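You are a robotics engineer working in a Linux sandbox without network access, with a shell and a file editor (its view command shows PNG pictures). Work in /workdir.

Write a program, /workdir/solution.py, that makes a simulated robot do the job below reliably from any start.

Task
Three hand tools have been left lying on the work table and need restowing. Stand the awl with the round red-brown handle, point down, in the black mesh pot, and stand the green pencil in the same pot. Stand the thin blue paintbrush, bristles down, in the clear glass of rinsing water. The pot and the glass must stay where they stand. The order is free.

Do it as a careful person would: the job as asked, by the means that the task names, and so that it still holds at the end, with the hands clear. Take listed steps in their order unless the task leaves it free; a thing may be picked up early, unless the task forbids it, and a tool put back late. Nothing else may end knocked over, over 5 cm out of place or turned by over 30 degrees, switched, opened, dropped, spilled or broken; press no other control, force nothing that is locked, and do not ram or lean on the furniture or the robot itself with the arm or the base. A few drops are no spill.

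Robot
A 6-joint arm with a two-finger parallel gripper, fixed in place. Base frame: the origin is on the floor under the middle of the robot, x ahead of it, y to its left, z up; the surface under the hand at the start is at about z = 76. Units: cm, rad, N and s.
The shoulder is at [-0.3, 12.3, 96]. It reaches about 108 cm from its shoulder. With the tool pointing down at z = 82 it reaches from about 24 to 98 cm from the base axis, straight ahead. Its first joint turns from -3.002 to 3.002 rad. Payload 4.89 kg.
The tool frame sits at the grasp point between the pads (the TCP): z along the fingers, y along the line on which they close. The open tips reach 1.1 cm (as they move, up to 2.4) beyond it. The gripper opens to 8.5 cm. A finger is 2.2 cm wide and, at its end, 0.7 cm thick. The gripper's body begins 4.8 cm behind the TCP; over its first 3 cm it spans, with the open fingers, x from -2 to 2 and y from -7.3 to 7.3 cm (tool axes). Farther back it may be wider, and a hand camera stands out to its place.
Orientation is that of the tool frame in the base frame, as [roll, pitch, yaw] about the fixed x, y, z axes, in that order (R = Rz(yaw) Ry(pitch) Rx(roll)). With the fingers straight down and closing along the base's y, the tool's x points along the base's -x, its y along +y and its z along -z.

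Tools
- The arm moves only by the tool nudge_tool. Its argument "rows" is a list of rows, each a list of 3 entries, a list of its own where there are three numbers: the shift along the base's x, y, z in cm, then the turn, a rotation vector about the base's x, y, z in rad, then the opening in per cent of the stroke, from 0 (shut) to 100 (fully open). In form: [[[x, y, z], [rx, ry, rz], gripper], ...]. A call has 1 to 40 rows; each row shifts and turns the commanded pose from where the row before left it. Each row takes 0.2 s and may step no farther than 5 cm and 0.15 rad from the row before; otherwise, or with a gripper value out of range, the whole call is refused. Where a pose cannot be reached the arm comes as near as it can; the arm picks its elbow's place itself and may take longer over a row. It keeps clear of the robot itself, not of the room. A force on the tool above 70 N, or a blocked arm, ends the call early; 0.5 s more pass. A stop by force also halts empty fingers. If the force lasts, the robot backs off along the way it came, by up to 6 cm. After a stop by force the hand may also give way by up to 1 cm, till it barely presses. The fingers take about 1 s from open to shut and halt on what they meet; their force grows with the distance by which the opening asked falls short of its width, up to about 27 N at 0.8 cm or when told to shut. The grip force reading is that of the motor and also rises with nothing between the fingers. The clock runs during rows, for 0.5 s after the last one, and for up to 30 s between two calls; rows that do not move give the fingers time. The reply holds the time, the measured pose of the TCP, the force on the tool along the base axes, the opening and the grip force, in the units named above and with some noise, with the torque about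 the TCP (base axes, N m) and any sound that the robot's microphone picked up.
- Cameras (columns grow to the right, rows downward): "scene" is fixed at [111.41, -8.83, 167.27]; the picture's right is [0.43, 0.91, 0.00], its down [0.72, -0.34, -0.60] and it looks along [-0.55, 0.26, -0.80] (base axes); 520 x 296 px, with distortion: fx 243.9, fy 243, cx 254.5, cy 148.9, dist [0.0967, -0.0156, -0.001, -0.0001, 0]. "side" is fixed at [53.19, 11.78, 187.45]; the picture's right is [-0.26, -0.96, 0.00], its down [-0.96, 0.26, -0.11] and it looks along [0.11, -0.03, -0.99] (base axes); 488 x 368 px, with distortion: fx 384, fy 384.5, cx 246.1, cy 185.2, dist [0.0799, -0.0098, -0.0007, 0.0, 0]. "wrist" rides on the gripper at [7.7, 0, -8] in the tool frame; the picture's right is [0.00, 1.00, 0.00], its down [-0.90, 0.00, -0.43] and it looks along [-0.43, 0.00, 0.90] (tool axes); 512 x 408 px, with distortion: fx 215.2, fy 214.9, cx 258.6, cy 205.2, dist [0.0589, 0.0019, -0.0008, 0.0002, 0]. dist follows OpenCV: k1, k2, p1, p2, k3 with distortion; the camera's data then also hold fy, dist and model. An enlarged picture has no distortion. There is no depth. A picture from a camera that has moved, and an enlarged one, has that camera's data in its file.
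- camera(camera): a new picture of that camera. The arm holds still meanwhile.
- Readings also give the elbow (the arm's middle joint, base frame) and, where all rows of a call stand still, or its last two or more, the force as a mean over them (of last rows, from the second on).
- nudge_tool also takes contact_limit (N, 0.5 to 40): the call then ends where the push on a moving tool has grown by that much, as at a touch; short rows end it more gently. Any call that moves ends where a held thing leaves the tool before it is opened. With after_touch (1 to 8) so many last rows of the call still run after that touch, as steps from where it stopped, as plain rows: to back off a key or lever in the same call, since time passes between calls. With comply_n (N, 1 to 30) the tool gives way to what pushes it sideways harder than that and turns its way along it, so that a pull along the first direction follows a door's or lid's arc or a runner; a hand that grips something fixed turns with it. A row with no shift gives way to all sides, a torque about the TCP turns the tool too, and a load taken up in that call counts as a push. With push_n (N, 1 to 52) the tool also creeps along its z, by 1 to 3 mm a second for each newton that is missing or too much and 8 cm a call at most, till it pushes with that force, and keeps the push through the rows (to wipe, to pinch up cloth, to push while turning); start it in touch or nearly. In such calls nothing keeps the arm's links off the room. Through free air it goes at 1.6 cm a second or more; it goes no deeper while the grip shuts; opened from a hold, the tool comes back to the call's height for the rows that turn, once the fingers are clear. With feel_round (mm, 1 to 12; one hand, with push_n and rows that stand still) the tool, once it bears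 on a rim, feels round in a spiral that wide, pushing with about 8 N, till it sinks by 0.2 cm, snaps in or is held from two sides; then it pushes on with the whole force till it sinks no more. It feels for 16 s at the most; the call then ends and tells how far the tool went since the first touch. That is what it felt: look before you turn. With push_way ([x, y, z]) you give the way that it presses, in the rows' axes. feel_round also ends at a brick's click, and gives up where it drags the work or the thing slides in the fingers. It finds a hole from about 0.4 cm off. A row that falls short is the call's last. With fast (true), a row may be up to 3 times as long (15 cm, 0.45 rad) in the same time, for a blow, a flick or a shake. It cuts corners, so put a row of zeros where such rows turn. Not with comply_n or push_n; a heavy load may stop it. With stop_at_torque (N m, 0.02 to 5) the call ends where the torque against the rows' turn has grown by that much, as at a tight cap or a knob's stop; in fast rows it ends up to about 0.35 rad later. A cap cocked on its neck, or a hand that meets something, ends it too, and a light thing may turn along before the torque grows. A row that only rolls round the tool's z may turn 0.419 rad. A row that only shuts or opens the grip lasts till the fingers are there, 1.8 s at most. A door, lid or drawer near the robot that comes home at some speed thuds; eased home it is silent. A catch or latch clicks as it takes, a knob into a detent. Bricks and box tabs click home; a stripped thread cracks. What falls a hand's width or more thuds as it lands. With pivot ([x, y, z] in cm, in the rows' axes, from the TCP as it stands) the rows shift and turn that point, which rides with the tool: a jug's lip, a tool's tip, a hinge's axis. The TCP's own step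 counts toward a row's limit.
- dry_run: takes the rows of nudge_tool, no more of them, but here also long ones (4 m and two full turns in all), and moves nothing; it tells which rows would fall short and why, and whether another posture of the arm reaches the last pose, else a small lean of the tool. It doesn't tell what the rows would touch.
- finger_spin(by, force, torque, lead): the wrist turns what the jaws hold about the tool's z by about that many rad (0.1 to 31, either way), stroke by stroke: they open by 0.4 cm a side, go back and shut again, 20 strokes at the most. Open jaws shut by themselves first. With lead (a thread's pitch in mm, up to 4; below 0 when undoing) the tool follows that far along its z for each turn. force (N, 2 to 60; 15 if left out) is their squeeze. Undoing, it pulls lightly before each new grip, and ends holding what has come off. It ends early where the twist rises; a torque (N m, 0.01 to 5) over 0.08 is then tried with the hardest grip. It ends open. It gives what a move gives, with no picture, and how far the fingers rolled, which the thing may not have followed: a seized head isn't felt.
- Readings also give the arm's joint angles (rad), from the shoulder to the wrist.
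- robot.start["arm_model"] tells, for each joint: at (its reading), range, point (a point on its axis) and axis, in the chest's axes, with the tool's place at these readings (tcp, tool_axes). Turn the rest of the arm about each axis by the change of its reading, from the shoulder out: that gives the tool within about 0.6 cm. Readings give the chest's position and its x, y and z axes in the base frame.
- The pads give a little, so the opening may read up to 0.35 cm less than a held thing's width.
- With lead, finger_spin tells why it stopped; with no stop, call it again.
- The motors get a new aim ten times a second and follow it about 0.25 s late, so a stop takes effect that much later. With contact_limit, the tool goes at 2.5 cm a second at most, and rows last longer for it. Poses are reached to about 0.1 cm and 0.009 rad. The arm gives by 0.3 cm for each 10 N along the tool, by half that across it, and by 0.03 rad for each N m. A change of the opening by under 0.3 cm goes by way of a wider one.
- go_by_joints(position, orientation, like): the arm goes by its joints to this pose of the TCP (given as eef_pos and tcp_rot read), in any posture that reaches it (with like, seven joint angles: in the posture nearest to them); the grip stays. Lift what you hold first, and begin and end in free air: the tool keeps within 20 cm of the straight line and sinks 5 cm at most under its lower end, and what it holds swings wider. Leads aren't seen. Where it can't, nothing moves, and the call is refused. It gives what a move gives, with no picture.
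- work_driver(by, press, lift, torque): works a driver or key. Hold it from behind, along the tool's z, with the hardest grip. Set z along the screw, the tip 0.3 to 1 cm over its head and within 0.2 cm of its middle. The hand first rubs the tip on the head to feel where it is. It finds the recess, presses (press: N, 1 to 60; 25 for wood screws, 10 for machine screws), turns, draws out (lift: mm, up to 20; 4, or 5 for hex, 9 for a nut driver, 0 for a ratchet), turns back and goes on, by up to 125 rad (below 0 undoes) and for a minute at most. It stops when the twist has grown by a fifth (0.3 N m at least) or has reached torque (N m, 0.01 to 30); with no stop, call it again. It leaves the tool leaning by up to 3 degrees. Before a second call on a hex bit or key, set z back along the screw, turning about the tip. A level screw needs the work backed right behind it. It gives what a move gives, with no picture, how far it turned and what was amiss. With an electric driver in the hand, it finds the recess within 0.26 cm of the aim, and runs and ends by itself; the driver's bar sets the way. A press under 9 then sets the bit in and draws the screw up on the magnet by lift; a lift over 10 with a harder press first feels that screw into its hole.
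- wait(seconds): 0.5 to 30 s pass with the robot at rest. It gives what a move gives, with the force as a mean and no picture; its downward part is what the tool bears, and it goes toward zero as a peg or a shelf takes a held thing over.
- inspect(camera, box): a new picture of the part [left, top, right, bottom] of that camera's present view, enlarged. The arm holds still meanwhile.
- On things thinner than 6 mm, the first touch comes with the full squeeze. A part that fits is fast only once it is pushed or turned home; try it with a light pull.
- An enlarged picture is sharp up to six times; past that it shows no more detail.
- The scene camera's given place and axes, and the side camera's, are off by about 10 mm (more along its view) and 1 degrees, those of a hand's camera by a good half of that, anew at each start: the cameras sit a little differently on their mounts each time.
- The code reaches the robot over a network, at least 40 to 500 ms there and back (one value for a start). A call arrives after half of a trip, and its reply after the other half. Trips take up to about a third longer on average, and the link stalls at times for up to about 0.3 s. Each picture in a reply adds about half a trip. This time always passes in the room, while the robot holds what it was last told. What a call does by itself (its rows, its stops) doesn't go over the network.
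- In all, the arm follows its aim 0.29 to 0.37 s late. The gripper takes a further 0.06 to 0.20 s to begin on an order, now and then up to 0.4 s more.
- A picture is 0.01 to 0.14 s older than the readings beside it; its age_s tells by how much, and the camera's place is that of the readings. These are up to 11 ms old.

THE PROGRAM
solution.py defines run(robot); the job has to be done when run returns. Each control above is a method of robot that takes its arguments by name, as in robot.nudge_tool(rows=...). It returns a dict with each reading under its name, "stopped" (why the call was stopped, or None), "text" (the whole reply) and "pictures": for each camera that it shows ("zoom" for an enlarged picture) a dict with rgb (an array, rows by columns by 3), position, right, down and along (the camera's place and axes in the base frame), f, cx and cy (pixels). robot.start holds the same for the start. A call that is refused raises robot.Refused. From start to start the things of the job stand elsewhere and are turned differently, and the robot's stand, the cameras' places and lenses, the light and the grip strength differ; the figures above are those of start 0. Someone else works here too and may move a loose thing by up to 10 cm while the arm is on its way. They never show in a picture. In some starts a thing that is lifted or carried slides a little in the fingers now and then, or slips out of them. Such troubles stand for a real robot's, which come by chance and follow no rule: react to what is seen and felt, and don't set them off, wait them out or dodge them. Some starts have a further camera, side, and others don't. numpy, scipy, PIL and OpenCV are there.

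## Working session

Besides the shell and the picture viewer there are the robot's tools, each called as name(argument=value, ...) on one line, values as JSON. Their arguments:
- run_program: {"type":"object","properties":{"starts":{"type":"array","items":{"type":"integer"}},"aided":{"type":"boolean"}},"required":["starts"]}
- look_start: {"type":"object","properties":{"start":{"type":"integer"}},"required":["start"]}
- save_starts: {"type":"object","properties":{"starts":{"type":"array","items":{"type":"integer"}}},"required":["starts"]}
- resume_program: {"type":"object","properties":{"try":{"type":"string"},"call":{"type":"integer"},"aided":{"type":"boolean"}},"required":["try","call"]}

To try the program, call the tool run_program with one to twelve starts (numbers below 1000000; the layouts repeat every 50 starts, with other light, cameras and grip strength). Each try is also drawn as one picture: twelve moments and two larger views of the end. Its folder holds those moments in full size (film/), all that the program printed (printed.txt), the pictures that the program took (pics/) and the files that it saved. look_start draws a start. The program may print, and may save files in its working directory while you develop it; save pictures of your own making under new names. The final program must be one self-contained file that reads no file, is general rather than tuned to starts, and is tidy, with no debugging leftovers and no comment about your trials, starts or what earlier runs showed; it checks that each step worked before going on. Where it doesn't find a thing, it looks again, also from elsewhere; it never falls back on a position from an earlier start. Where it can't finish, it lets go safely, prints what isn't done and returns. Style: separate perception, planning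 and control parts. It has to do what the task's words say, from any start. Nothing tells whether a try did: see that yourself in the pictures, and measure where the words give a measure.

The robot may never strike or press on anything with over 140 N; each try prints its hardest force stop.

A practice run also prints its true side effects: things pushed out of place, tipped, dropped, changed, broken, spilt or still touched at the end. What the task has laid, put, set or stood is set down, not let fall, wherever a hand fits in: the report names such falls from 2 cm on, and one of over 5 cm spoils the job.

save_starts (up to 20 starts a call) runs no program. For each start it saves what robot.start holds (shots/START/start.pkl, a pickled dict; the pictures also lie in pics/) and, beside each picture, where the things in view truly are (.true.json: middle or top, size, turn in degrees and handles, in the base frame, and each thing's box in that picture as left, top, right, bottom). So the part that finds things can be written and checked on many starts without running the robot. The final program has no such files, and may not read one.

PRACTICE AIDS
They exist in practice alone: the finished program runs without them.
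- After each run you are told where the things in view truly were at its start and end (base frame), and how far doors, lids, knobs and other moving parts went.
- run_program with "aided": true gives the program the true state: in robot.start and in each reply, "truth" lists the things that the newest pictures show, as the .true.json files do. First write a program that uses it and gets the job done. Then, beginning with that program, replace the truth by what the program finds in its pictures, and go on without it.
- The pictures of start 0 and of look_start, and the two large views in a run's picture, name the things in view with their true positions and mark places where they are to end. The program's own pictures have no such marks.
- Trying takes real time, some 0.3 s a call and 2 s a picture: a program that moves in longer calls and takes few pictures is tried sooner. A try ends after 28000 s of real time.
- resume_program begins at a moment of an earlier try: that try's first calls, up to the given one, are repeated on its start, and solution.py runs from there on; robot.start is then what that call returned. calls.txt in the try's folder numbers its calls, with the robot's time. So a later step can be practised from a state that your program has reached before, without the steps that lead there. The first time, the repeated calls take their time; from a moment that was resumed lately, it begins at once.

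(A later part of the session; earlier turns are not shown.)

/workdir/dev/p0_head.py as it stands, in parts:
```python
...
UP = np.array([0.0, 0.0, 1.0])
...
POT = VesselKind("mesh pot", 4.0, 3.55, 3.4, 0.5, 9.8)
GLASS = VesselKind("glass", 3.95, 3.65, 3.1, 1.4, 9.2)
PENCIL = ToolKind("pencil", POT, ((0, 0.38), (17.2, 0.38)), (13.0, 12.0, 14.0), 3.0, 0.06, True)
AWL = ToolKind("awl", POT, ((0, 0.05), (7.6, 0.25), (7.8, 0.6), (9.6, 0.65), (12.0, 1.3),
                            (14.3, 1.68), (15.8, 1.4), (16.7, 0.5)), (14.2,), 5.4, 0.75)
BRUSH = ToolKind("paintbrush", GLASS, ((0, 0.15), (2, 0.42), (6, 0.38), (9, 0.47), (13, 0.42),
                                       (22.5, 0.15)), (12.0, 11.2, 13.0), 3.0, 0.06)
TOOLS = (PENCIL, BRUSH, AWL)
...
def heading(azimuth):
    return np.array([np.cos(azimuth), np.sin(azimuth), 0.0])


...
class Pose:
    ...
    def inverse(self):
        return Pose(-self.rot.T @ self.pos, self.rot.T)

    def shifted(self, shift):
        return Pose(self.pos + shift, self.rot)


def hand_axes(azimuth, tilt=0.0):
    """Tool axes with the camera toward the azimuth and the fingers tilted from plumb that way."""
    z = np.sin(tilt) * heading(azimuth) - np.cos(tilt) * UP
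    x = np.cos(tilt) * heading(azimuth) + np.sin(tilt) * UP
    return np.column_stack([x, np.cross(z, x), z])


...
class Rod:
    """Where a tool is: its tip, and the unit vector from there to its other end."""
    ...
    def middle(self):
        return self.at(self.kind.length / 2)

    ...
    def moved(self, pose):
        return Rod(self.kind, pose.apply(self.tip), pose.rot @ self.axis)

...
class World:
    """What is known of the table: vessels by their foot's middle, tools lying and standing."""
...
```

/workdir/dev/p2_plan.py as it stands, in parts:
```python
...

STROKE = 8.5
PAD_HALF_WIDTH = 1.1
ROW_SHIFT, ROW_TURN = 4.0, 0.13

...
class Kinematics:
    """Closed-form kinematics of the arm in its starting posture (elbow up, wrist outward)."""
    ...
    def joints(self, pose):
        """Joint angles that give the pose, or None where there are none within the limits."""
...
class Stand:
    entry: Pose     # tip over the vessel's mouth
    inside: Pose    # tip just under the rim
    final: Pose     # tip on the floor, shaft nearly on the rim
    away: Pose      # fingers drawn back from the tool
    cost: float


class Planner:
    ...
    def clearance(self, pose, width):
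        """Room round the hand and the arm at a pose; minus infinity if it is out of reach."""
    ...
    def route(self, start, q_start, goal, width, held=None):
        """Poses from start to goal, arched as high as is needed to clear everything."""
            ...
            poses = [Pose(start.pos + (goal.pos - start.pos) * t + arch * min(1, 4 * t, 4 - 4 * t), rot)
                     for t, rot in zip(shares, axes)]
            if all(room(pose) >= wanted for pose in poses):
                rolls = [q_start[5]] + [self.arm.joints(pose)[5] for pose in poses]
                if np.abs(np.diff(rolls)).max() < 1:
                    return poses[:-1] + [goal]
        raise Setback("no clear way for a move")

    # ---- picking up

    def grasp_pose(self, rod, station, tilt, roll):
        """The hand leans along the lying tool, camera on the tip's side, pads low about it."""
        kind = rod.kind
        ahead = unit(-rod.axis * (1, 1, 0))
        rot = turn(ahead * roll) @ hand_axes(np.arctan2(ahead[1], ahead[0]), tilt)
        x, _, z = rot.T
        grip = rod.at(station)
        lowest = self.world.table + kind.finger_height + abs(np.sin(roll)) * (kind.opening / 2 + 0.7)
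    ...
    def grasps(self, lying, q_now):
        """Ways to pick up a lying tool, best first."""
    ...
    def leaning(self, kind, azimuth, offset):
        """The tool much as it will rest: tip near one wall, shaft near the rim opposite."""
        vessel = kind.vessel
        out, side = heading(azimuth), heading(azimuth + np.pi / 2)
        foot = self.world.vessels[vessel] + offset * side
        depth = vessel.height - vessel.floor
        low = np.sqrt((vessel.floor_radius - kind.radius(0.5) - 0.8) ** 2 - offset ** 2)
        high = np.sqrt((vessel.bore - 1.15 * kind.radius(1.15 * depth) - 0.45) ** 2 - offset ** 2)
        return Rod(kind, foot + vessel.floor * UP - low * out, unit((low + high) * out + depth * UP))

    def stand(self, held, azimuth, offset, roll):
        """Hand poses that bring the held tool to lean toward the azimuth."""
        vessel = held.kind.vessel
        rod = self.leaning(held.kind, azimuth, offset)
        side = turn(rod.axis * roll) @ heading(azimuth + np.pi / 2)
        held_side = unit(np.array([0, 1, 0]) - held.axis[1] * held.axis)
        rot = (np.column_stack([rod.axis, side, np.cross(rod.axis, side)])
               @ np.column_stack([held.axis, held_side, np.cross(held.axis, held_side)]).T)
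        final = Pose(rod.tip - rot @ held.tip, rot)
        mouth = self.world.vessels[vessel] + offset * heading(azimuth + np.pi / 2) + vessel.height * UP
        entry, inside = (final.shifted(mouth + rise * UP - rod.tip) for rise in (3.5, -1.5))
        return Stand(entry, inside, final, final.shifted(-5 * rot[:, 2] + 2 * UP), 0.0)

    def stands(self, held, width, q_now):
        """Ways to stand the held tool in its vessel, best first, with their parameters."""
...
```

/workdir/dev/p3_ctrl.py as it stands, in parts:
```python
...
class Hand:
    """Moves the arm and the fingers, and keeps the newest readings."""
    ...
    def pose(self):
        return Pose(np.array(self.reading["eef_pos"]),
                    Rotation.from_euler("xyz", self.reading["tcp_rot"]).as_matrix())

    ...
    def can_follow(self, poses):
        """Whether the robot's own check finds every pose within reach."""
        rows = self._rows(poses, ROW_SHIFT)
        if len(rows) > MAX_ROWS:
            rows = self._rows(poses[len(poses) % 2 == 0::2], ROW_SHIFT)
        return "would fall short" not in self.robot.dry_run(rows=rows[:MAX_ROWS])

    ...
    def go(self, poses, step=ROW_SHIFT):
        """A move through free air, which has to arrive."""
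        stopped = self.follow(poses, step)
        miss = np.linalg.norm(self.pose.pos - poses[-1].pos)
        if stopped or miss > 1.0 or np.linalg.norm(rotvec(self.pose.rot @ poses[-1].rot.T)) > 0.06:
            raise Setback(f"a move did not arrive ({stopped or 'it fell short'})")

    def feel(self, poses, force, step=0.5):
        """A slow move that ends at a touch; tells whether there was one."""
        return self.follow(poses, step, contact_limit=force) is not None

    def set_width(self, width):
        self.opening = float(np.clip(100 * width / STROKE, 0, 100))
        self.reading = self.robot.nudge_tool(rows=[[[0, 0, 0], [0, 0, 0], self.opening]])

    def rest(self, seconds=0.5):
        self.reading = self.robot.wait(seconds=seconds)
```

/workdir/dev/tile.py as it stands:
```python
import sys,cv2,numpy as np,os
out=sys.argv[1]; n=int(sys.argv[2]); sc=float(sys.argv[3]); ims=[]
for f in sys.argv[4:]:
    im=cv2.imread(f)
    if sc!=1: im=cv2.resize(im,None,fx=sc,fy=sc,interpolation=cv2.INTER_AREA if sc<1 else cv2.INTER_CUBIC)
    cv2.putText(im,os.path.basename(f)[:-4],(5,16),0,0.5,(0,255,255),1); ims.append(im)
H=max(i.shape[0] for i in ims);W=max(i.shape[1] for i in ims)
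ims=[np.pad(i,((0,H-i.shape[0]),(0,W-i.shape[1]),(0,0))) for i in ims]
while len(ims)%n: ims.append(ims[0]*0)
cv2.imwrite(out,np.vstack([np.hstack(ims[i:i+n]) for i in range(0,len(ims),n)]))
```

View /workdir/dev/m1.png

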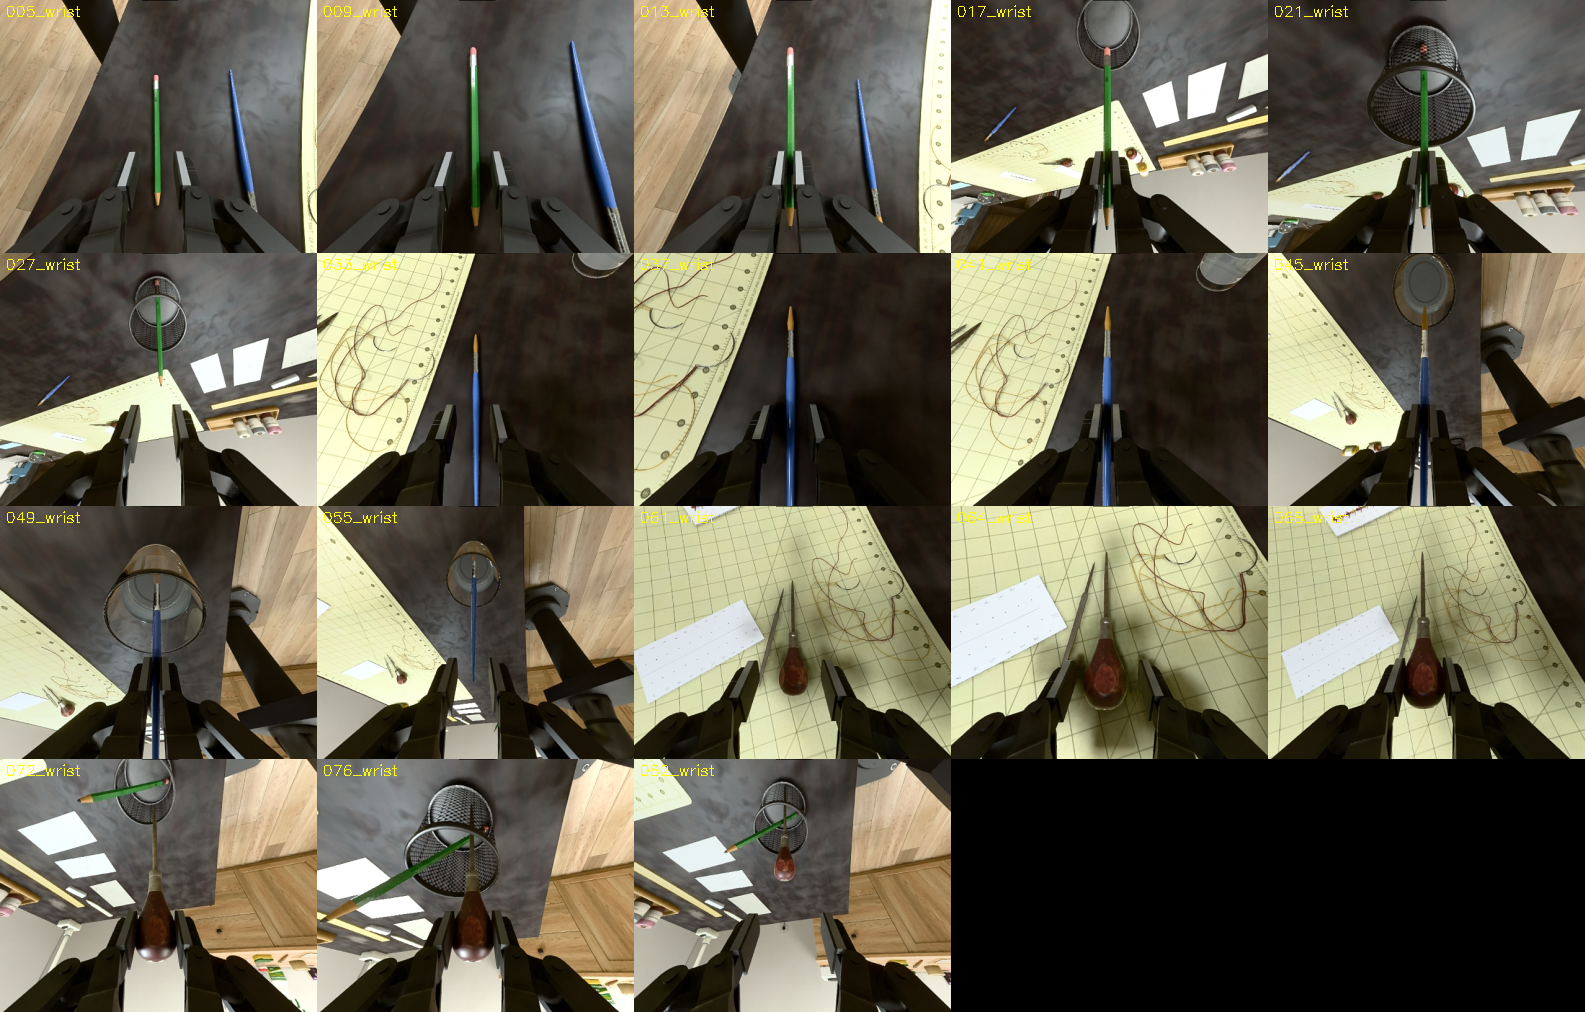

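```bash
cd /workdir; python3 - <<'E'
p='dev/p2_plan.py'; s=open(p).read()
s=s.replace('''    # ---- picking up
''','''    # ---- looking

    def viewpoint(self, target, distance, azimuth, lean):
        """The hand pose that shows the target over the fingers, from so far off and off plumb."""
        rot = hand_axes(azimuth, lean)
        return Pose(target - rot @ (np.array([7.7, 0, -8]) + distance * np.array([-0.15, 0, 0.99])), rot)

    def survey(self, q_now, wide=False):
        """Viewpoints over the ground that the arm can reach, turned and leaning differently."""
        poses = []
        for index, (bearing, distance, twist, lean) in enumerate((
                (-30, 62, 0, -12), (-20, 84, 60, 0), (3, 86, 110, 14), (25, 84, 40, -10),
                (46, 66, -50, 0), (52, 44, -110, 12), (22, 52, -60, -14), (-6, 54, 0, 10))):
            target = self.arm.base * (1, 1, 0) + distance * heading(np.radians(bearing)) + self.world.table * UP
            poses.append(self.viewpoint(target, 40, np.radians(bearing + 180 + twist), np.radians(lean)))
        first = min(range(len(poses)), key=lambda i: np.abs(self.arm.joints(poses[i]) - q_now)[:3].sum())
        return poses[first:] + poses[:first]

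    # ---- picking up
''')
s=s.replace('''    entry: Pose     # tip''','''    view: Pose      # the camera sees the tool and the whole vessel
    entry: Pose     # tip''')
s=s.replace("return Stand(entry, inside,","return Stand(entry.shifted(UP - 4 * heading(azimuth)), entry, inside,")
s=s.replace("        high = np.sqrt((vessel.bore","        low = LOW[0] if LOW[0] is not None else low\n        high = np.sqrt((vessel.bore")
s=s.replace("STROKE = 8.5\n","STROKE = 8.5\nLOW=[None]\n")
open(p,'w').write(s)
E
cat > dev/t_aided.py <<'E'
import pickle
NAMES={'pencil':PENCIL,'awl':AWL,'art brush':BRUSH}
def true_rod(t):
    k=NAMES[t['name']]; y=np.radians(t['yaw']); p=np.radians(t['tilt'])
    d=np.cos(p)*heading(y)-np.sin(p)*UP
    return Rod(k,np.array(t['centre'])+d*k.length/2,-d)
def run(robot):
    hand=Hand(robot); W=World(); K=Kinematics(robot.start); P=Planner(K,W); log=[]; out=open('out.txt','w')
    def pr(*a): print(*a,file=out,flush=True)
    LOW[0]=[0.0,-1.0,1.0][int(robot.start['eef_pos'][0]*100)%3]; pr('LOW',LOW)
    def look(tag,cam='wrist',zoom=None,rad=7):
        r=robot.camera(camera=cam); log.append((tag,r,hand.reading))
        if zoom is not None:
            p=r['pictures']['wrist']; v=zoom-p['position']; z=v@p['along']
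            u=p['cx']+p['f']*v@p['right']/z; w=p['cy']+p['f']*v@p['down']/z; h=rad*p['f']/z
            log.append((tag+' zoom',robot.inspect(camera='wrist',box=[int(max(0,u-h)),int(max(0,w-h)),int(min(512,u+h)),int(min(408,w+h))]),hand.reading))
        for t in r['truth']:
            if t['name'] in NAMES or t['name'] in('tool pot','rinsing glass'):
                if tag.split()[0] in t['name'] or tag.endswith('after'): pr('   ',tag,t['name'],t['centre'],t['yaw'],t['tilt'])
        update(r['truth'])
    def update(T):
        for t in T:
            if t['name']=='tool pot': W.vessels[POT]=np.array(t['centre'][:2]+[76.])
            if t['name']=='rinsing glass': W.vessels[GLASS]=np.array(t['centre'][:2]+[76.])
            if t['name'] in NAMES and t['centre'][2]<77.5: W.lying[NAMES[t['name']]]=true_rod(t)
    def travel(goal,held=None):
        path=P.route(hand.pose,hand.joints,goal,hand.width,held)
        if not hand.can_follow(path): pr('CANNOT')
        hand.go(path)
    update(robot.start['truth'])
    for p in P.survey(hand.joints):
        travel(p); look('survey')
    for v in (POT,GLASS):
        f=W.vessels[v]; b=np.arctan2(f[1],f[0]-6); n=0
        for tw,lean in ((0.5,-0.4),(-0.9,-0.3),(0,-0.6),(1.5,0),(0,0)):
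            p=P.viewpoint(f+6*UP,30,b+np.pi+tw,lean)
            if P.clearance(p,8.5)>2 and n<2: travel(p); look('close '+v.name,zoom=f+6*UP); n+=1
    for k in TOOLS:
      try:
        nm=[n for n in NAMES if NAMES[n] is k][0].split()[-1]
        hand.set_width(k.opening)
        for i in range(3):
            was=W.lying[k]
            g=P.grasps(W.lying[k],hand.joints)[0]
            travel(g.hover); look(nm+' hover')
            if np.linalg.norm(was.tip-W.lying[k].tip)<0.3: break
            pr('MOVED')
        hand.go([g.pose.shifted(1.2*UP)])
        if k is AWL: t=hand.feel([g.pose],4)
        else:
            t=hand.feel([g.pose.shifted(-0.5*UP)],3,0.25)
            pr('touch',t,(hand.pose.pos-g.pose.pos).round(2))
            hand.go([hand.pose.shifted(0.08*UP)])
        look(nm+' low'); rod=W.lying.pop(k)
        hand.set_width(0); pr('grip',hand.width,hand.reading['gripper_force'])
        held=g.held.moved(g.pose).moved(hand.pose.inverse())
        hand.go([g.lifted],2); look(nm+' lifted'); W.lying.pop(k,None); pr('  expect',held.moved(hand.pose).middle.round(1),hand.width)
        par=P.stands(held,hand.width,hand.joints)
        w=P.stand(held,*par[0])
        travel(w.view,held); look(nm+' view',zoom=W.vessels[k.vessel]+9*UP); pr('  expect',held.moved(hand.pose).middle.round(1),np.degrees(np.arcsin(held.moved(hand.pose).axis[2])).round(),hand.width)
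        w=P.stand(held,*par[0])
        hand.go([w.entry])
        t=hand.feel([w.inside,w.final.shifted(1.0*UP)],3); pr('in',t)
        t=hand.feel([w.final.shifted(-1.5*UP)],2.5,0.25); pr('floor',t,(hand.pose.pos-w.final.pos).round(2))
        look(nm+' down'); W.standing[k]=held.moved(hand.pose)
        hand.set_width(hand.width+2); hand.rest(1)
        hand.go([w.away],2); hand.go([w.away.shifted(4*UP)]); look(nm+' after',zoom=W.vessels[k.vessel]+9*UP,rad=10)
      except Setback as e:
        pr('SETBACK',e,hand.width); hand.rest(2); look(nm+' after','scene'); hand.go([hand.pose.shifted(5*UP)])
    hand.rest(3); look('end after','scene')
    pickle.dump(log,open('log.pkl','wb'))
E
cat dev/p0_head.py dev/p2_plan.py dev/p3_ctrl.py dev/t_aided.py > solution.py; python3 - <<'E'
import pickle,numpy as np,solution as S
d=pickle.load(open('shots/0/start.pkl','rb')); K=S.Kinematics(d); P=S.Planner(K,S.World())
for p in P.survey(np.zeros(6)): print(p.pos.round(),K.joints(p).round(2))
E
```

```text
Traceback (most recent call last):
  File "<stdin>", line 3, in <module>
  File "/workdir/solution.py", line 345, in survey
    first = min(range(len(poses)), key=lambda i: np.abs(self.arm.joints(poses[i]) - q_now)[:3].sum())
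  File "/workdir/solution.py", line 345, in <lambda>
    first = min(range(len(poses)), key=lambda i: np.abs(self.arm.joints(poses[i]) - q_now)[:3].sum())
                                                        ~~~~~~~~~~~~~~~~~~~~~~~~~~^~~~~~~
TypeError: unsupported operand type(s) for -: 'NoneType' and 'float'
```

run_program(starts=[0,2,3,4,5,6,7,8,9,10,11,15], aided=true)

```text
start 0: the program crashed; ended at 0 s after 0 calls; force stops 0; side effects: none; picture: runs/005_start0/film.png
truly, at the start (base frame, cm): awl middle [87.3, 28.0, 77.1], turned -60.0 degrees; tool pot middle [42.6, 33.4, 80.9], turned 168.0 degrees; art brush middle [66.2, 12.3, 76.5], turned 151.0 degrees; rinsing glass middle [84.3, -8.2, 80.6], turned 176.0 degrees; pencil middle [58.5, -3.1, 76.4], turned -68.0 degrees
truly, at the end (base frame, cm): awl middle [87.3, 28.0, 77.1], turned -60.0 degrees; tool pot middle [42.6, 33.4, 80.9], turned 168.0 degrees; art brush middle [66.2, 12.3, 76.5], turned 151.0 degrees; rinsing glass middle [84.3, -8.2, 80.6], turned 176.0 degrees; pencil middle [58.5, -3.1, 76.4], turned -68.0 degrees
Traceback (most recent call last):
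  File "solution.py", line 533, in run
    for p in P.survey(hand.joints):
             ~~~~~~~~^^^^^^^^^^^^^
  File "solution.py", line 345, in survey
    first = min(range(len(poses)), key=lambda i: np.abs(self.arm.joints(poses[i]) - q_now)[:3].sum())
  File "solution.py", line 345, in <lambda>
    first = min(range(len(poses)), key=lambda i: np.abs(self.arm.joints(poses[i]) - q_now)[:3].sum())
                                                        ~~~~~~~~~~~~~~~~~~~~~~~~~~^~~~~~~
TypeError: unsupported operand type(s) for -: 'NoneType' and 'float'

start 2: the program crashed; ended at 0 s after 0 calls; force stops 0; side effects: none; picture: runs/005_start2/film.png
truly, at the start (base frame, cm): awl middle [83.8, 24.5, 77.1], turned -60.0 degrees; tool pot middle [38.5, 18.4, 80.9], turned -86.0 degrees; art brush middle [53.5, -1.3, 76.5], turned -49.0 degrees; rinsing glass middle [74.2, -5.2, 80.6], turned -109.0 degrees; pencil middle [62.6, 5.3, 76.4], turned -173.0 degrees; blank board middle [42.1, 52.0, 76.1], turned 47.0 degrees; thread roll middle [65.7, 54.8, 78.3], turned -33.0 degrees
truly, at the end (base frame, cm): awl middle [83.8, 24.5, 77.1], turned -60.0 degrees; tool pot middle [38.5, 18.4, 80.9], turned -86.0 degrees; art brush middle [53.5, -1.3, 76.5], turned -49.0 degrees; rinsing glass middle [74.2, -5.2, 80.6], turned -109.0 degrees; pencil middle [62.6, 5.3, 76.4], turned -173.0 degrees; blank board middle [42.1, 52.0, 76.1], turned 47.0 degrees; thread roll middle [65.7, 54.8, 78.3], turned -33.0 degrees
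Traceback (most recent call last):
  File "solution.py", line 533, in run
    for p in P.survey(hand.joints):
             ~~~~~~~~^^^^^^^^^^^^^
  File "solution.py", line 345, in survey
    first = min(range(len(poses)), key=lambda i: np.abs(self.arm.joints(poses[i]) - q_now)[:3].sum())
  File "solution.py", line 345, in <lambda>
    first = min(range(len(poses)), key=lambda i: np.abs(self.arm.joints(poses[i]) - q_now)[:3].sum())
                                                        ~~~~~~~~~~~~~~~~~~~~~~~~~~^~~~~~~
TypeError: unsupported operand type(s) for -: 'NoneType' and 'float'

start 3: the program crashed; ended at 0 s after 0 calls; force stops 0; side effects: none; picture: runs/005_start3/film.png
truly, at the start (base frame, cm): awl middle [87.3, 21.0, 77.1], turned -60.0 degrees; tool pot middle [68.9, 4.7, 80.9], turned 150.0 degrees; art brush middle [50.6, -2.8, 76.5], turned -31.0 degrees; rinsing glass middle [78.3, -30.7, 80.6], turned 50.0 degrees; pencil middle [54.0, 13.5, 76.4], turned -65.0 degrees
truly, at the end (base frame, cm): awl middle [87.3, 21.0, 77.1], turned -60.0 degrees; tool pot middle [68.9, 4.7, 80.9], turned 150.0 degrees; art brush middle [50.6, -2.8, 76.5], turned -31.0 degrees; rinsing glass middle [78.3, -30.7, 80.6], turned 50.0 degrees; pencil middle [54.0, 13.5, 76.4], turned -65.0 degrees
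Traceback (most recent call last):
  File "solution.py", line 533, in run
    for p in P.survey(hand.joints):
             ~~~~~~~~^^^^^^^^^^^^^
  File "solution.py", line 345, in survey
    first = min(range(len(poses)), key=lambda i: np.abs(self.arm.joints(poses[i]) - q_now)[:3].sum())
  File "solution.py", line 345, in <lambda>
    first = min(range(len(poses)), key=lambda i: np.abs(self.arm.joints(poses[i]) - q_now)[:3].sum())
                                                        ~~~~~~~~~~~~~~~~~~~~~~~~~~^~~~~~~
TypeError: unsupported operand type(s) for -: 'NoneType' and 'float'

start 4: the program crashed; ended at 0 s after 0 calls; force stops 0; side effects: none; picture: runs/005_start4/film.png
truly, at the start (base frame, cm): awl middle [90.9, 24.5, 77.1], turned -60.0 degrees; tool pot middle [40.9, 31.4, 80.9], turned 37.0 degrees; art brush middle [61.9, -7.3, 76.5], turned 105.0 degrees; rinsing glass middle [90.7, -24.0, 80.6], turned 104.0 degrees; pencil middle [51.8, 7.5, 76.4], turned -173.0 degrees
truly, at the end (base frame, cm): awl middle [90.9, 24.5, 77.1], turned -60.0 degrees; tool pot middle [40.9, 31.4, 80.9], turned 37.0 degrees; art brush middle [61.9, -7.3, 76.5], turned 105.0 degrees; rinsing glass middle [90.7, -24.0, 80.6], turned 104.0 degrees; pencil middle [51.8, 7.5, 76.4], turned -173.0 degrees
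Traceback (most recent call last):
  File "solution.py", line 533, in run
    for p in P.survey(hand.joints):
             ~~~~~~~~^^^^^^^^^^^^^
  File "solution.py", line 345, in survey
    first = min(range(len(poses)), key=lambda i: np.abs(self.arm.joints(poses[i]) - q_now)[:3].sum())
  File "solution.py", line 345, in <lambda>
    first = min(range(len(poses)), key=lambda i: np.abs(self.arm.joints(poses[i]) - q_now)[:3].sum())
                                                        ~~~~~~~~~~~~~~~~~~~~~~~~~~^~~~~~~
TypeError: unsupported operand type(s) for -: 'NoneType' and 'float'

start 5: the program crashed; ended at 0 s after 0 calls; force stops 0; side effects: none; picture: runs/005_start5/film.png
truly, at the start (base frame, cm): awl middle [87.3, 21.0, 77.1], turned -60.0 degrees; tool pot middle [61.5, 3.7, 80.9], turned -51.0 degrees; art brush middle [55.6, -6.8, 76.5], turned -20.0 degrees; rinsing glass middle [84.2, -13.5, 80.6], turned -46.0 degrees; pencil middle [63.7, 12.8, 76.4], turned 132.0 degrees
truly, at the end (base frame, cm): awl middle [87.3, 21.0, 77.1], turned -60.0 degrees; tool pot middle [61.5, 3.7, 80.9], turned -51.0 degrees; art brush middle [55.6, -6.8, 76.5], turned -20.0 degrees; rinsing glass middle [84.2, -13.5, 80.6], turned -46.0 degrees; pencil middle [63.7, 12.8, 76.4], turned 132.0 degrees
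Traceback (most recent call last):
  File "solution.py", line 533, in run
    for p in P.survey(hand.joints):
             ~~~~~~~~^^^^^^^^^^^^^
  File "solution.py", line 345, in survey
    first = min(range(len(poses)), key=lambda i: np.abs(self.arm.joints(poses[i]) - q_now)[:3].sum())
  File "solution.py", line 345, in <lambda>
    first = min(range(len(poses)), key=lambda i: np.abs(self.arm.joints(poses[i]) - q_now)[:3].sum())
                                                        ~~~~~~~~~~~~~~~~~~~~~~~~~~^~~~~~~
TypeError: unsupported operand type(s) for -: 'NoneType' and 'float'

start 6: the program crashed; ended at 0 s after 0 calls; force stops 0; side effects: none; picture: runs/005_start6/film.png
truly, at the start (base frame, cm): awl middle [87.3, 21.0, 77.1], turned -60.0 degrees; tool pot middle [48.2, 22.3, 80.9], turned -65.0 degrees; art brush middle [67.7, -13.2, 76.5], turned 42.0 degrees; rinsing glass middle [87.2, -30.2, 80.6], turned 8.0 degrees; pencil middle [53.7, -1.5, 76.4], turned -92.0 degrees; yellow thread middle [79.2, 15.1, 76.3]; red thread tail middle [83.4, 9.7, 76.3]; red thread middle [82.6, 11.9, 76.3]; yellow thread tail middle [82.3, 14.9, 76.2]
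truly, at the end (base frame, cm): awl middle [87.3, 21.0, 77.1], turned -60.0 degrees; tool pot middle [48.2, 22.3, 80.9], turned -65.0 degrees; art brush middle [67.7, -13.2, 76.5], turned 42.0 degrees; rinsing glass middle [87.2, -30.2, 80.6], turned 8.0 degrees; pencil middle [53.7, -1.5, 76.4], turned -92.0 degrees; yellow thread middle [79.2, 15.1, 76.3]; red thread tail middle [83.4, 9.7, 76.3]; red thread middle [82.6, 11.9, 76.3]; yellow thread tail middle [82.3, 14.9, 76.2]
Traceback (most recent call last):
  File "solution.py", line 533, in run
    for p in P.survey(hand.joints):
             ~~~~~~~~^^^^^^^^^^^^^
  File "solution.py", line 345, in survey
    first = min(range(len(poses)), key=lambda i: np.abs(self.arm.joints(poses[i]) - q_now)[:3].sum())
  File "solution.py", line 345, in <lambda>
    first = min(range(len(poses)), key=lambda i: np.abs(self.arm.joints(poses[i]) - q_now)[:3].sum())
                                                        ~~~~~~~~~~~~~~~~~~~~~~~~~~^~~~~~~
TypeError: unsupported operand type(s) for -: 'NoneType' and 'float'

start 7: the program crashed; ended at 0 s after 0 calls; force stops 0; side effects: none; picture: runs/005_start7/film.png
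truly, at the start (base frame, cm): awl middle [83.8, 31.6, 77.1], turned -60.0 degrees; tool pot middle [32.5, 37.2, 80.9], turned 118.0 degrees; art brush middle [70.9, 0.5, 76.5], turned -20.0 degrees; rinsing glass middle [93.1, -15.8, 80.6], turned -135.0 degrees; pencil middle [47.9, 8.9, 76.4], turned -98.0 degrees
truly, at the end (base frame, cm): awl middle [83.8, 31.6, 77.1], turned -60.0 degrees; tool pot middle [32.5, 37.2, 80.9], turned 118.0 degrees; art brush middle [70.9, 0.5, 76.5], turned -20.0 degrees; rinsing glass middle [93.1, -15.8, 80.6], turned -135.0 degrees; pencil middle [47.9, 8.9, 76.4], turned -98.0 degrees
Traceback (most recent call last):
  File "solution.py", line 533, in run
    for p in P.survey(hand.joints):
             ~~~~~~~~^^^^^^^^^^^^^
  File "solution.py", line 345, in survey
    first = min(range(len(poses)), key=lambda i: np.abs(self.arm.joints(poses[i]) - q_now)[:3].sum())
  File "solution.py", line 345, in <lambda>
    first = min(range(len(poses)), key=lambda i: np.abs(self.arm.joints(poses[i]) - q_now)[:3].sum())
                                                        ~~~~~~~~~~~~~~~~~~~~~~~~~~^~~~~~~
TypeError: unsupported operand type(s) for -: 'NoneType' and 'float'

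start 8: the program crashed; ended at 0 s after 0 calls; force stops 0; side effects: none; picture: runs/005_start8/film.png
truly, at the start (base frame, cm): awl middle [90.9, 24.5, 77.1], turned -60.0 degrees; tool pot middle [35.9, 33.0, 80.9], turned -11.0 degrees; art brush middle [74.5, 12.8, 76.5], turned 131.0 degrees; rinsing glass middle [65.8, 3.0, 80.6], turned -46.0 degrees; pencil middle [52.0, 15.4, 76.4], turned -86.0 degrees; blank board middle [49.1, 52.0, 76.1], turned 47.0 degrees; blank board middle [42.4, 59.4, 76.1], turned 42.0 degrees
truly, at the end (base frame, cm): awl middle [90.9, 24.5, 77.1], turned -60.0 degrees; tool pot middle [35.9, 33.0, 80.9], turned -11.0 degrees; art brush middle [74.5, 12.8, 76.5], turned 131.0 degrees; rinsing glass middle [65.8, 3.0, 80.6], turned -46.0 degrees; pencil middle [52.0, 15.4, 76.4], turned -86.0 degrees; blank board middle [49.1, 52.0, 76.1], turned 47.0 degrees; blank board middle [42.4, 59.4, 76.1], turned 42.0 degrees
Traceback (most recent call last):
  File "solution.py", line 533, in run
    for p in P.survey(hand.joints):
             ~~~~~~~~^^^^^^^^^^^^^
  File "solution.py", line 345, in survey
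    first = min(range(len(poses)), key=lambda i: np.abs(self.arm.joints(poses[i]) - q_now)[:3].sum())
  File "solution.py", line 345, in <lambda>
    first = min(range(len(poses)), key=lambda i: np.abs(self.arm.joints(poses[i]) - q_now)[:3].sum())
                                                        ~~~~~~~~~~~~~~~~~~~~~~~~~~^~~~~~~
TypeError: unsupported operand type(s) for -: 'NoneType' and 'float'

start 9: the program crashed; ended at 0 s after 0 calls; force stops 0; side effects: none; picture: runs/005_start9/film.png
truly, at the start (base frame, cm): awl middle [90.9, 24.5, 77.1], turned -60.0 degrees; tool pot middle [50.5, 23.3, 80.9], turned 56.0 degrees; art brush middle [69.2, 7.2, 76.5], turned -26.0 degrees; rinsing glass middle [76.9, -11.5, 80.6], turned 155.0 degrees; pencil middle [46.4, 13.2, 76.4], turned -58.0 degrees
truly, at the end (base frame, cm): awl middle [90.9, 24.5, 77.1], turned -60.0 degrees; tool pot middle [50.5, 23.3, 80.9], turned 56.0 degrees; art brush middle [69.2, 7.2, 76.5], turned -26.0 degrees; rinsing glass middle [76.9, -11.5, 80.6], turned 155.0 degrees; pencil middle [46.4, 13.2, 76.4], turned -58.0 degrees
Traceback (most recent call last):
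  File "solution.py", line 533, in run
    for p in P.survey(hand.joints):
             ~~~~~~~~^^^^^^^^^^^^^
  File "solution.py", line 345, in survey
    first = min(range(len(poses)), key=lambda i: np.abs(self.arm.joints(poses[i]) - q_now)[:3].sum())
  File "solution.py", line 345, in <lambda>
    first = min(range(len(poses)), key=lambda i: np.abs(self.arm.joints(poses[i]) - q_now)[:3].sum())
                                                        ~~~~~~~~~~~~~~~~~~~~~~~~~~^~~~~~~
TypeError: unsupported operand type(s) for -: 'NoneType' and 'float'

start 10: the program crashed; ended at 0 s after 0 calls; force stops 0; side effects: none; picture: runs/005_start10/film.png
truly, at the start (base frame, cm): awl middle [90.9, 24.5, 77.1], turned -60.0 degrees; tool pot middle [37.7, 35.8, 80.9], turned -55.0 degrees; art brush middle [54.5, 20.0, 76.5], turned 116.0 degrees; rinsing glass middle [98.2, -19.1, 80.6], turned 21.0 degrees; pencil middle [49.7, 4.6, 76.4], turned 148.0 degrees; blank board middle [49.1, 52.0, 76.1], turned 47.0 degrees; blank board middle [42.4, 59.4, 76.1], turned 42.0 degrees; cover board middle [31.4, 69.7, 76.1], turned -42.0 degrees
truly, at the end (base frame, cm): awl middle [90.9, 24.5, 77.1], turned -60.0 degrees; tool pot middle [37.7, 35.8, 80.9], turned -55.0 degrees; art brush middle [54.5, 20.0, 76.5], turned 116.0 degrees; rinsing glass middle [98.2, -19.1, 80.6], turned 21.0 degrees; pencil middle [49.7, 4.6, 76.4], turned 148.0 degrees; blank board middle [49.1, 52.0, 76.1], turned 47.0 degrees; blank board middle [42.4, 59.4, 76.1], turned 42.0 degrees; cover board middle [31.4, 69.7, 76.1], turned -42.0 degrees
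Traceback (most recent call last):
  File "solution.py", line 533, in run
    for p in P.survey(hand.joints):
             ~~~~~~~~^^^^^^^^^^^^^
  File "solution.py", line 345, in survey
    first = min(range(len(poses)), key=lambda i: np.abs(self.arm.joints(poses[i]) - q_now)[:3].sum())
  File "solution.py", line 345, in <lambda>
    first = min(range(len(poses)), key=lambda i: np.abs(self.arm.joints(poses[i]) - q_now)[:3].sum())
                                                        ~~~~~~~~~~~~~~~~~~~~~~~~~~^~~~~~~
TypeError: unsupported operand type(s) for -: 'NoneType' and 'float'

start 11: the program crashed; ended at 0 s after 0 calls; force stops 0; side effects: none; picture: runs/005_start11/film.png
truly, at the start (base frame, cm): awl middle [94.4, 28.1, 77.1], turned -60.0 degrees; tool pot middle [59.6, 20.0, 80.9], turned 36.0 degrees; art brush middle [87.6, -5.4, 76.5], turned 121.0 degrees; rinsing glass middle [99.1, -26.3, 80.6], turned -71.0 degrees; pencil middle [66.7, 2.7, 76.4], turned -8.0 degrees; blank board middle [52.7, 55.5, 76.1], turned 47.0 degrees; blank board middle [45.9, 63.0, 76.1], turned 42.0 degrees
truly, at the end (base frame, cm): awl middle [94.4, 28.1, 77.1], turned -60.0 degrees; tool pot middle [59.6, 20.0, 80.9], turned 36.0 degrees; art brush middle [87.6, -5.4, 76.5], turned 121.0 degrees; rinsing glass middle [99.1, -26.3, 80.6], turned -71.0 degrees; pencil middle [66.7, 2.7, 76.4], turned -8.0 degrees; blank board middle [52.7, 55.5, 76.1], turned 47.0 degrees; blank board middle [45.9, 63.0, 76.1], turned 42.0 degrees
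Traceback (most recent call last):
  File "solution.py", line 533, in run
    for p in P.survey(hand.joints):
             ~~~~~~~~^^^^^^^^^^^^^
  File "solution.py", line 345, in survey
    first = min(range(len(poses)), key=lambda i: np.abs(self.arm.joints(poses[i]) - q_now)[:3].sum())
  File "solution.py", line 345, in <lambda>
    first = min(range(len(poses)), key=lambda i: np.abs(self.arm.joints(poses[i]) - q_now)[:3].sum())
                                                        ~~~~~~~~~~~~~~~~~~~~~~~~~~^~~~~~~
TypeError: unsupported operand type(s) for -: 'NoneType' and 'float'

start 15: the program crashed; ended at 0 s after 0 calls; force stops 0; side effects: none; picture: runs/005_start15/film.png
truly, at the start (base frame, cm): awl middle [83.8, 31.6, 77.1], turned -60.0 degrees; tool pot middle [54.5, 2.8, 80.9], turned 147.0 degrees; art brush middle [55.5, 26.3, 76.5], turned 122.0 degrees; rinsing glass middle [76.9, -19.4, 80.6], turned -109.0 degrees; pencil middle [60.9, -1.2, 76.4], turned -140.0 degrees
truly, at the end (base frame, cm): awl middle [83.8, 31.6, 77.1], turned -60.0 degrees; tool pot middle [54.5, 2.8, 80.9], turned 147.0 degrees; art brush middle [55.5, 26.3, 76.5], turned 122.0 degrees; rinsing glass middle [76.9, -19.4, 80.6], turned -109.0 degrees; pencil middle [60.9, -1.2, 76.4], turned -140.0 degrees
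Traceback (most recent call last):
  File "solution.py", line 533, in run
    for p in P.survey(hand.joints):
             ~~~~~~~~^^^^^^^^^^^^^
  File "solution.py", line 345, in survey
    first = min(range(len(poses)), key=lambda i: np.abs(self.arm.joints(poses[i]) - q_now)[:3].sum())
  File "solution.py", line 345, in <lambda>
    first = min(range(len(poses)), key=lambda i: np.abs(self.arm.joints(poses[i]) - q_now)[:3].sum())
                                                        ~~~~~~~~~~~~~~~~~~~~~~~~~~^~~~~~~
TypeError: unsupported operand type(s) for -: 'NoneType' and 'float'
```

```bash
cd /workdir; python3 - <<'E'
p='dev/p2_plan.py'; s=open(p).read()
s=s.replace('''(-30, 62, 0, -12), (-20, 84, 60, 0), (3, 86, 110, 14), (25, 84, 40, -10),''','''(-30, 62, 0, 12), (-20, 84, 60, -8), (3, 84, 110, 12), (25, 84, 30, -14),''')
s=s.replace('''(46, 66, -50, 0), (52, 44, -110, 12), (22, 52, -60, -14), (-6, 54, 0, 10))):''','''(46, 66, -50, 0), (52, 44, -110, 12), (22, 52, -60, -14), (-6, 54, 0, 6))):''')
s=s.replace('''            poses.append(self.viewpoint(target, 40, np.radians(bearing + 180 + twist), np.radians(lean)))
''','''            pose = self.viewpoint(target, 40, np.radians(bearing + 180 + twist), np.radians(lean))
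            nearer = (pose.shifted(-pull * heading(np.radians(bearing))) for pull in range(0, 30, 3))
            poses += [p for p in nearer if self.clearance(p.shifted(3 * UP), STROKE) > 2][:1]
''')
open(p,'w').write(s)
E
cat dev/p0_head.py dev/p2_plan.py dev/p3_ctrl.py dev/t_aided.py > solution.py; python3 - <<'E'
import pickle,numpy as np,solution as S
d=pickle.load(open('shots/0/start.pkl','rb')); K=S.Kinematics(d); P=S.Planner(K,S.World())
ps=P.survey(np.zeros(6))
for a,p in zip(ps[-1:]+ps,ps): print(p.pos.round(),K.joints(p).round(2),len(P.route(a,K.joints(a),p,8.5)))
E
```

```text
[ 87.  12. 107.] [ 0.04  0.79  0.68  1.55  1.77 -1.94] 15
[ 79.  31. 107.] [ 0.17  0.59  1.04  1.81  1.4  -0.77] 17
[ 54.  47. 108.] [0.58 0.4  1.25 1.65 1.57 0.65] 18
[ 37.  28. 107.] [ 0.27 -0.22  1.96  1.68  1.37  1.28] 17
[ 49.  23. 107.] [ 0.32 -0.06  1.87  1.95  1.77  0.96] 9
[ 65.  -6. 107.] [-0.32  0.27  1.42  1.59  1.59 -0.22] 21
[ 67. -35. 107.] [-0.7   0.63  0.89  1.31  1.61 -0.18] 11
[ 83. -30. 108.] [-0.58  0.83  0.58  1.45  1.44 -1.28] 14
```

run_program(starts=[0], aided=true)

```text
start 0: the program ran to its end; ended at 181 s after 116 calls; force stops 0; side effects: none; picture: runs/006_start0/film.png
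truly, at the start (base frame, cm): awl middle [87.3, 28.0, 77.1], turned -60.0 degrees; tool pot middle [42.6, 33.4, 80.9], turned 168.0 degrees; art brush middle [66.2, 12.3, 76.5], turned 151.0 degrees; rinsing glass middle [84.3, -8.2, 80.6], turned 176.0 degrees; pencil middle [58.5, -3.1, 76.4], turned -68.0 degrees
truly, at the end (base frame, cm): awl middle [41.5, 33.5, 83.4], turned -29.0 degrees; tool pot middle [42.5, 33.3, 80.9], turned 168.0 degrees; art brush middle [64.8, 4.4, 76.4], turned 166.0 degrees; rinsing glass middle [84.3, -8.2, 80.6], turned 176.0 degrees; pencil middle [44.1, 32.9, 83.6], turned -23.0 degrees; blank board middle [45.6, 55.5, 76.1], turned 47.0 degrees; blank board middle [38.9, 62.9, 76.1], turned 42.0 degrees; thread roll middle [69.2, 58.3, 78.3], turned -33.0 degrees
```

```bash
cd /workdir; grep -v after runs/006_start0/out.txt; grep "end after" runs/006_start0/out.txt; grep "pencil after pencil" runs/006_start0/out.txt; python3 dev/tile.py dev/m1.png 4 0.75 $(ls runs/006_start0/pics/*wrist.png | sed -n 2,9p) $(ls runs/006_start0/pics/*zoom.png | head -4)
```

```text
LOW [1.0]
    pencil hover pencil [58.5, -3.1, 76.4] -68.0 0
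touch True [-0.01 -0.08 -0.11]
    pencil low pencil [58.5, -3.1, 76.4] -68.0 0
grip 0.76 27.5
    pencil lifted pencil [58.4, -3.0, 83.3] -68.0 1
  expect [58.4 -2.9 83.3] 0.76
    pencil view pencil [42.0, 33.5, 98.4] 0.0 69
  expect [42.  33.6 98.4] 69.0 0.76
in False
floor True [-0.1   0.08  0.  ]
    pencil down pencil [44.6, 33.4, 84.5] 0.0 68
    brush hover art brush [66.2, 12.3, 76.5] 151.0 0
touch True [-0.14  0.03 -0.09]
    brush low art brush [64.8, 4.4, 76.4] 166.0 72
grip 0.01 20.6
    brush lifted art brush [64.8, 4.4, 76.4] 166.0 72
  expect [66.3 12.1 83.5] 0.01
    brush view art brush [64.8, 4.4, 76.4] 166.0 72
  expect [85.1 -8.7 99.9] 65.0 0.01
in False
floor False [-0.05  0.08 -1.48]
    brush down art brush [64.8, 4.4, 76.4] 166.0 72
    awl hover awl [87.3, 28.0, 77.1] -60.0 6
    awl low awl [87.3, 28.0, 77.1] -60.0 6
grip 3.35 27.1
    awl lifted awl [87.4, 28.2, 84.1] -59.0 6
  expect [87.3 28.2 84.1] 3.35
    awl view awl [43.0, 31.1, 98.5] -35.0 76
  expect [42.9 31.1 98.6] 76.0 3.35
in False
floor True [-0.04 -0.06 -0.11]
    awl down awl [40.9, 32.8, 84.5] -35.0 76
    end after awl [41.5, 33.5, 83.4] -29.0 57
    end after tool pot [42.5, 33.3, 80.9] 168.0 0
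    end after art brush [64.8, 4.4, 76.4] 166.0 72
    end after rinsing glass [84.3, -8.2, 80.6] 176.0 0
    end after pencil [44.1, 32.9, 83.6] -23.0 63
    pencil after pencil [44.1, 33.4, 83.6] -2.0 55
```

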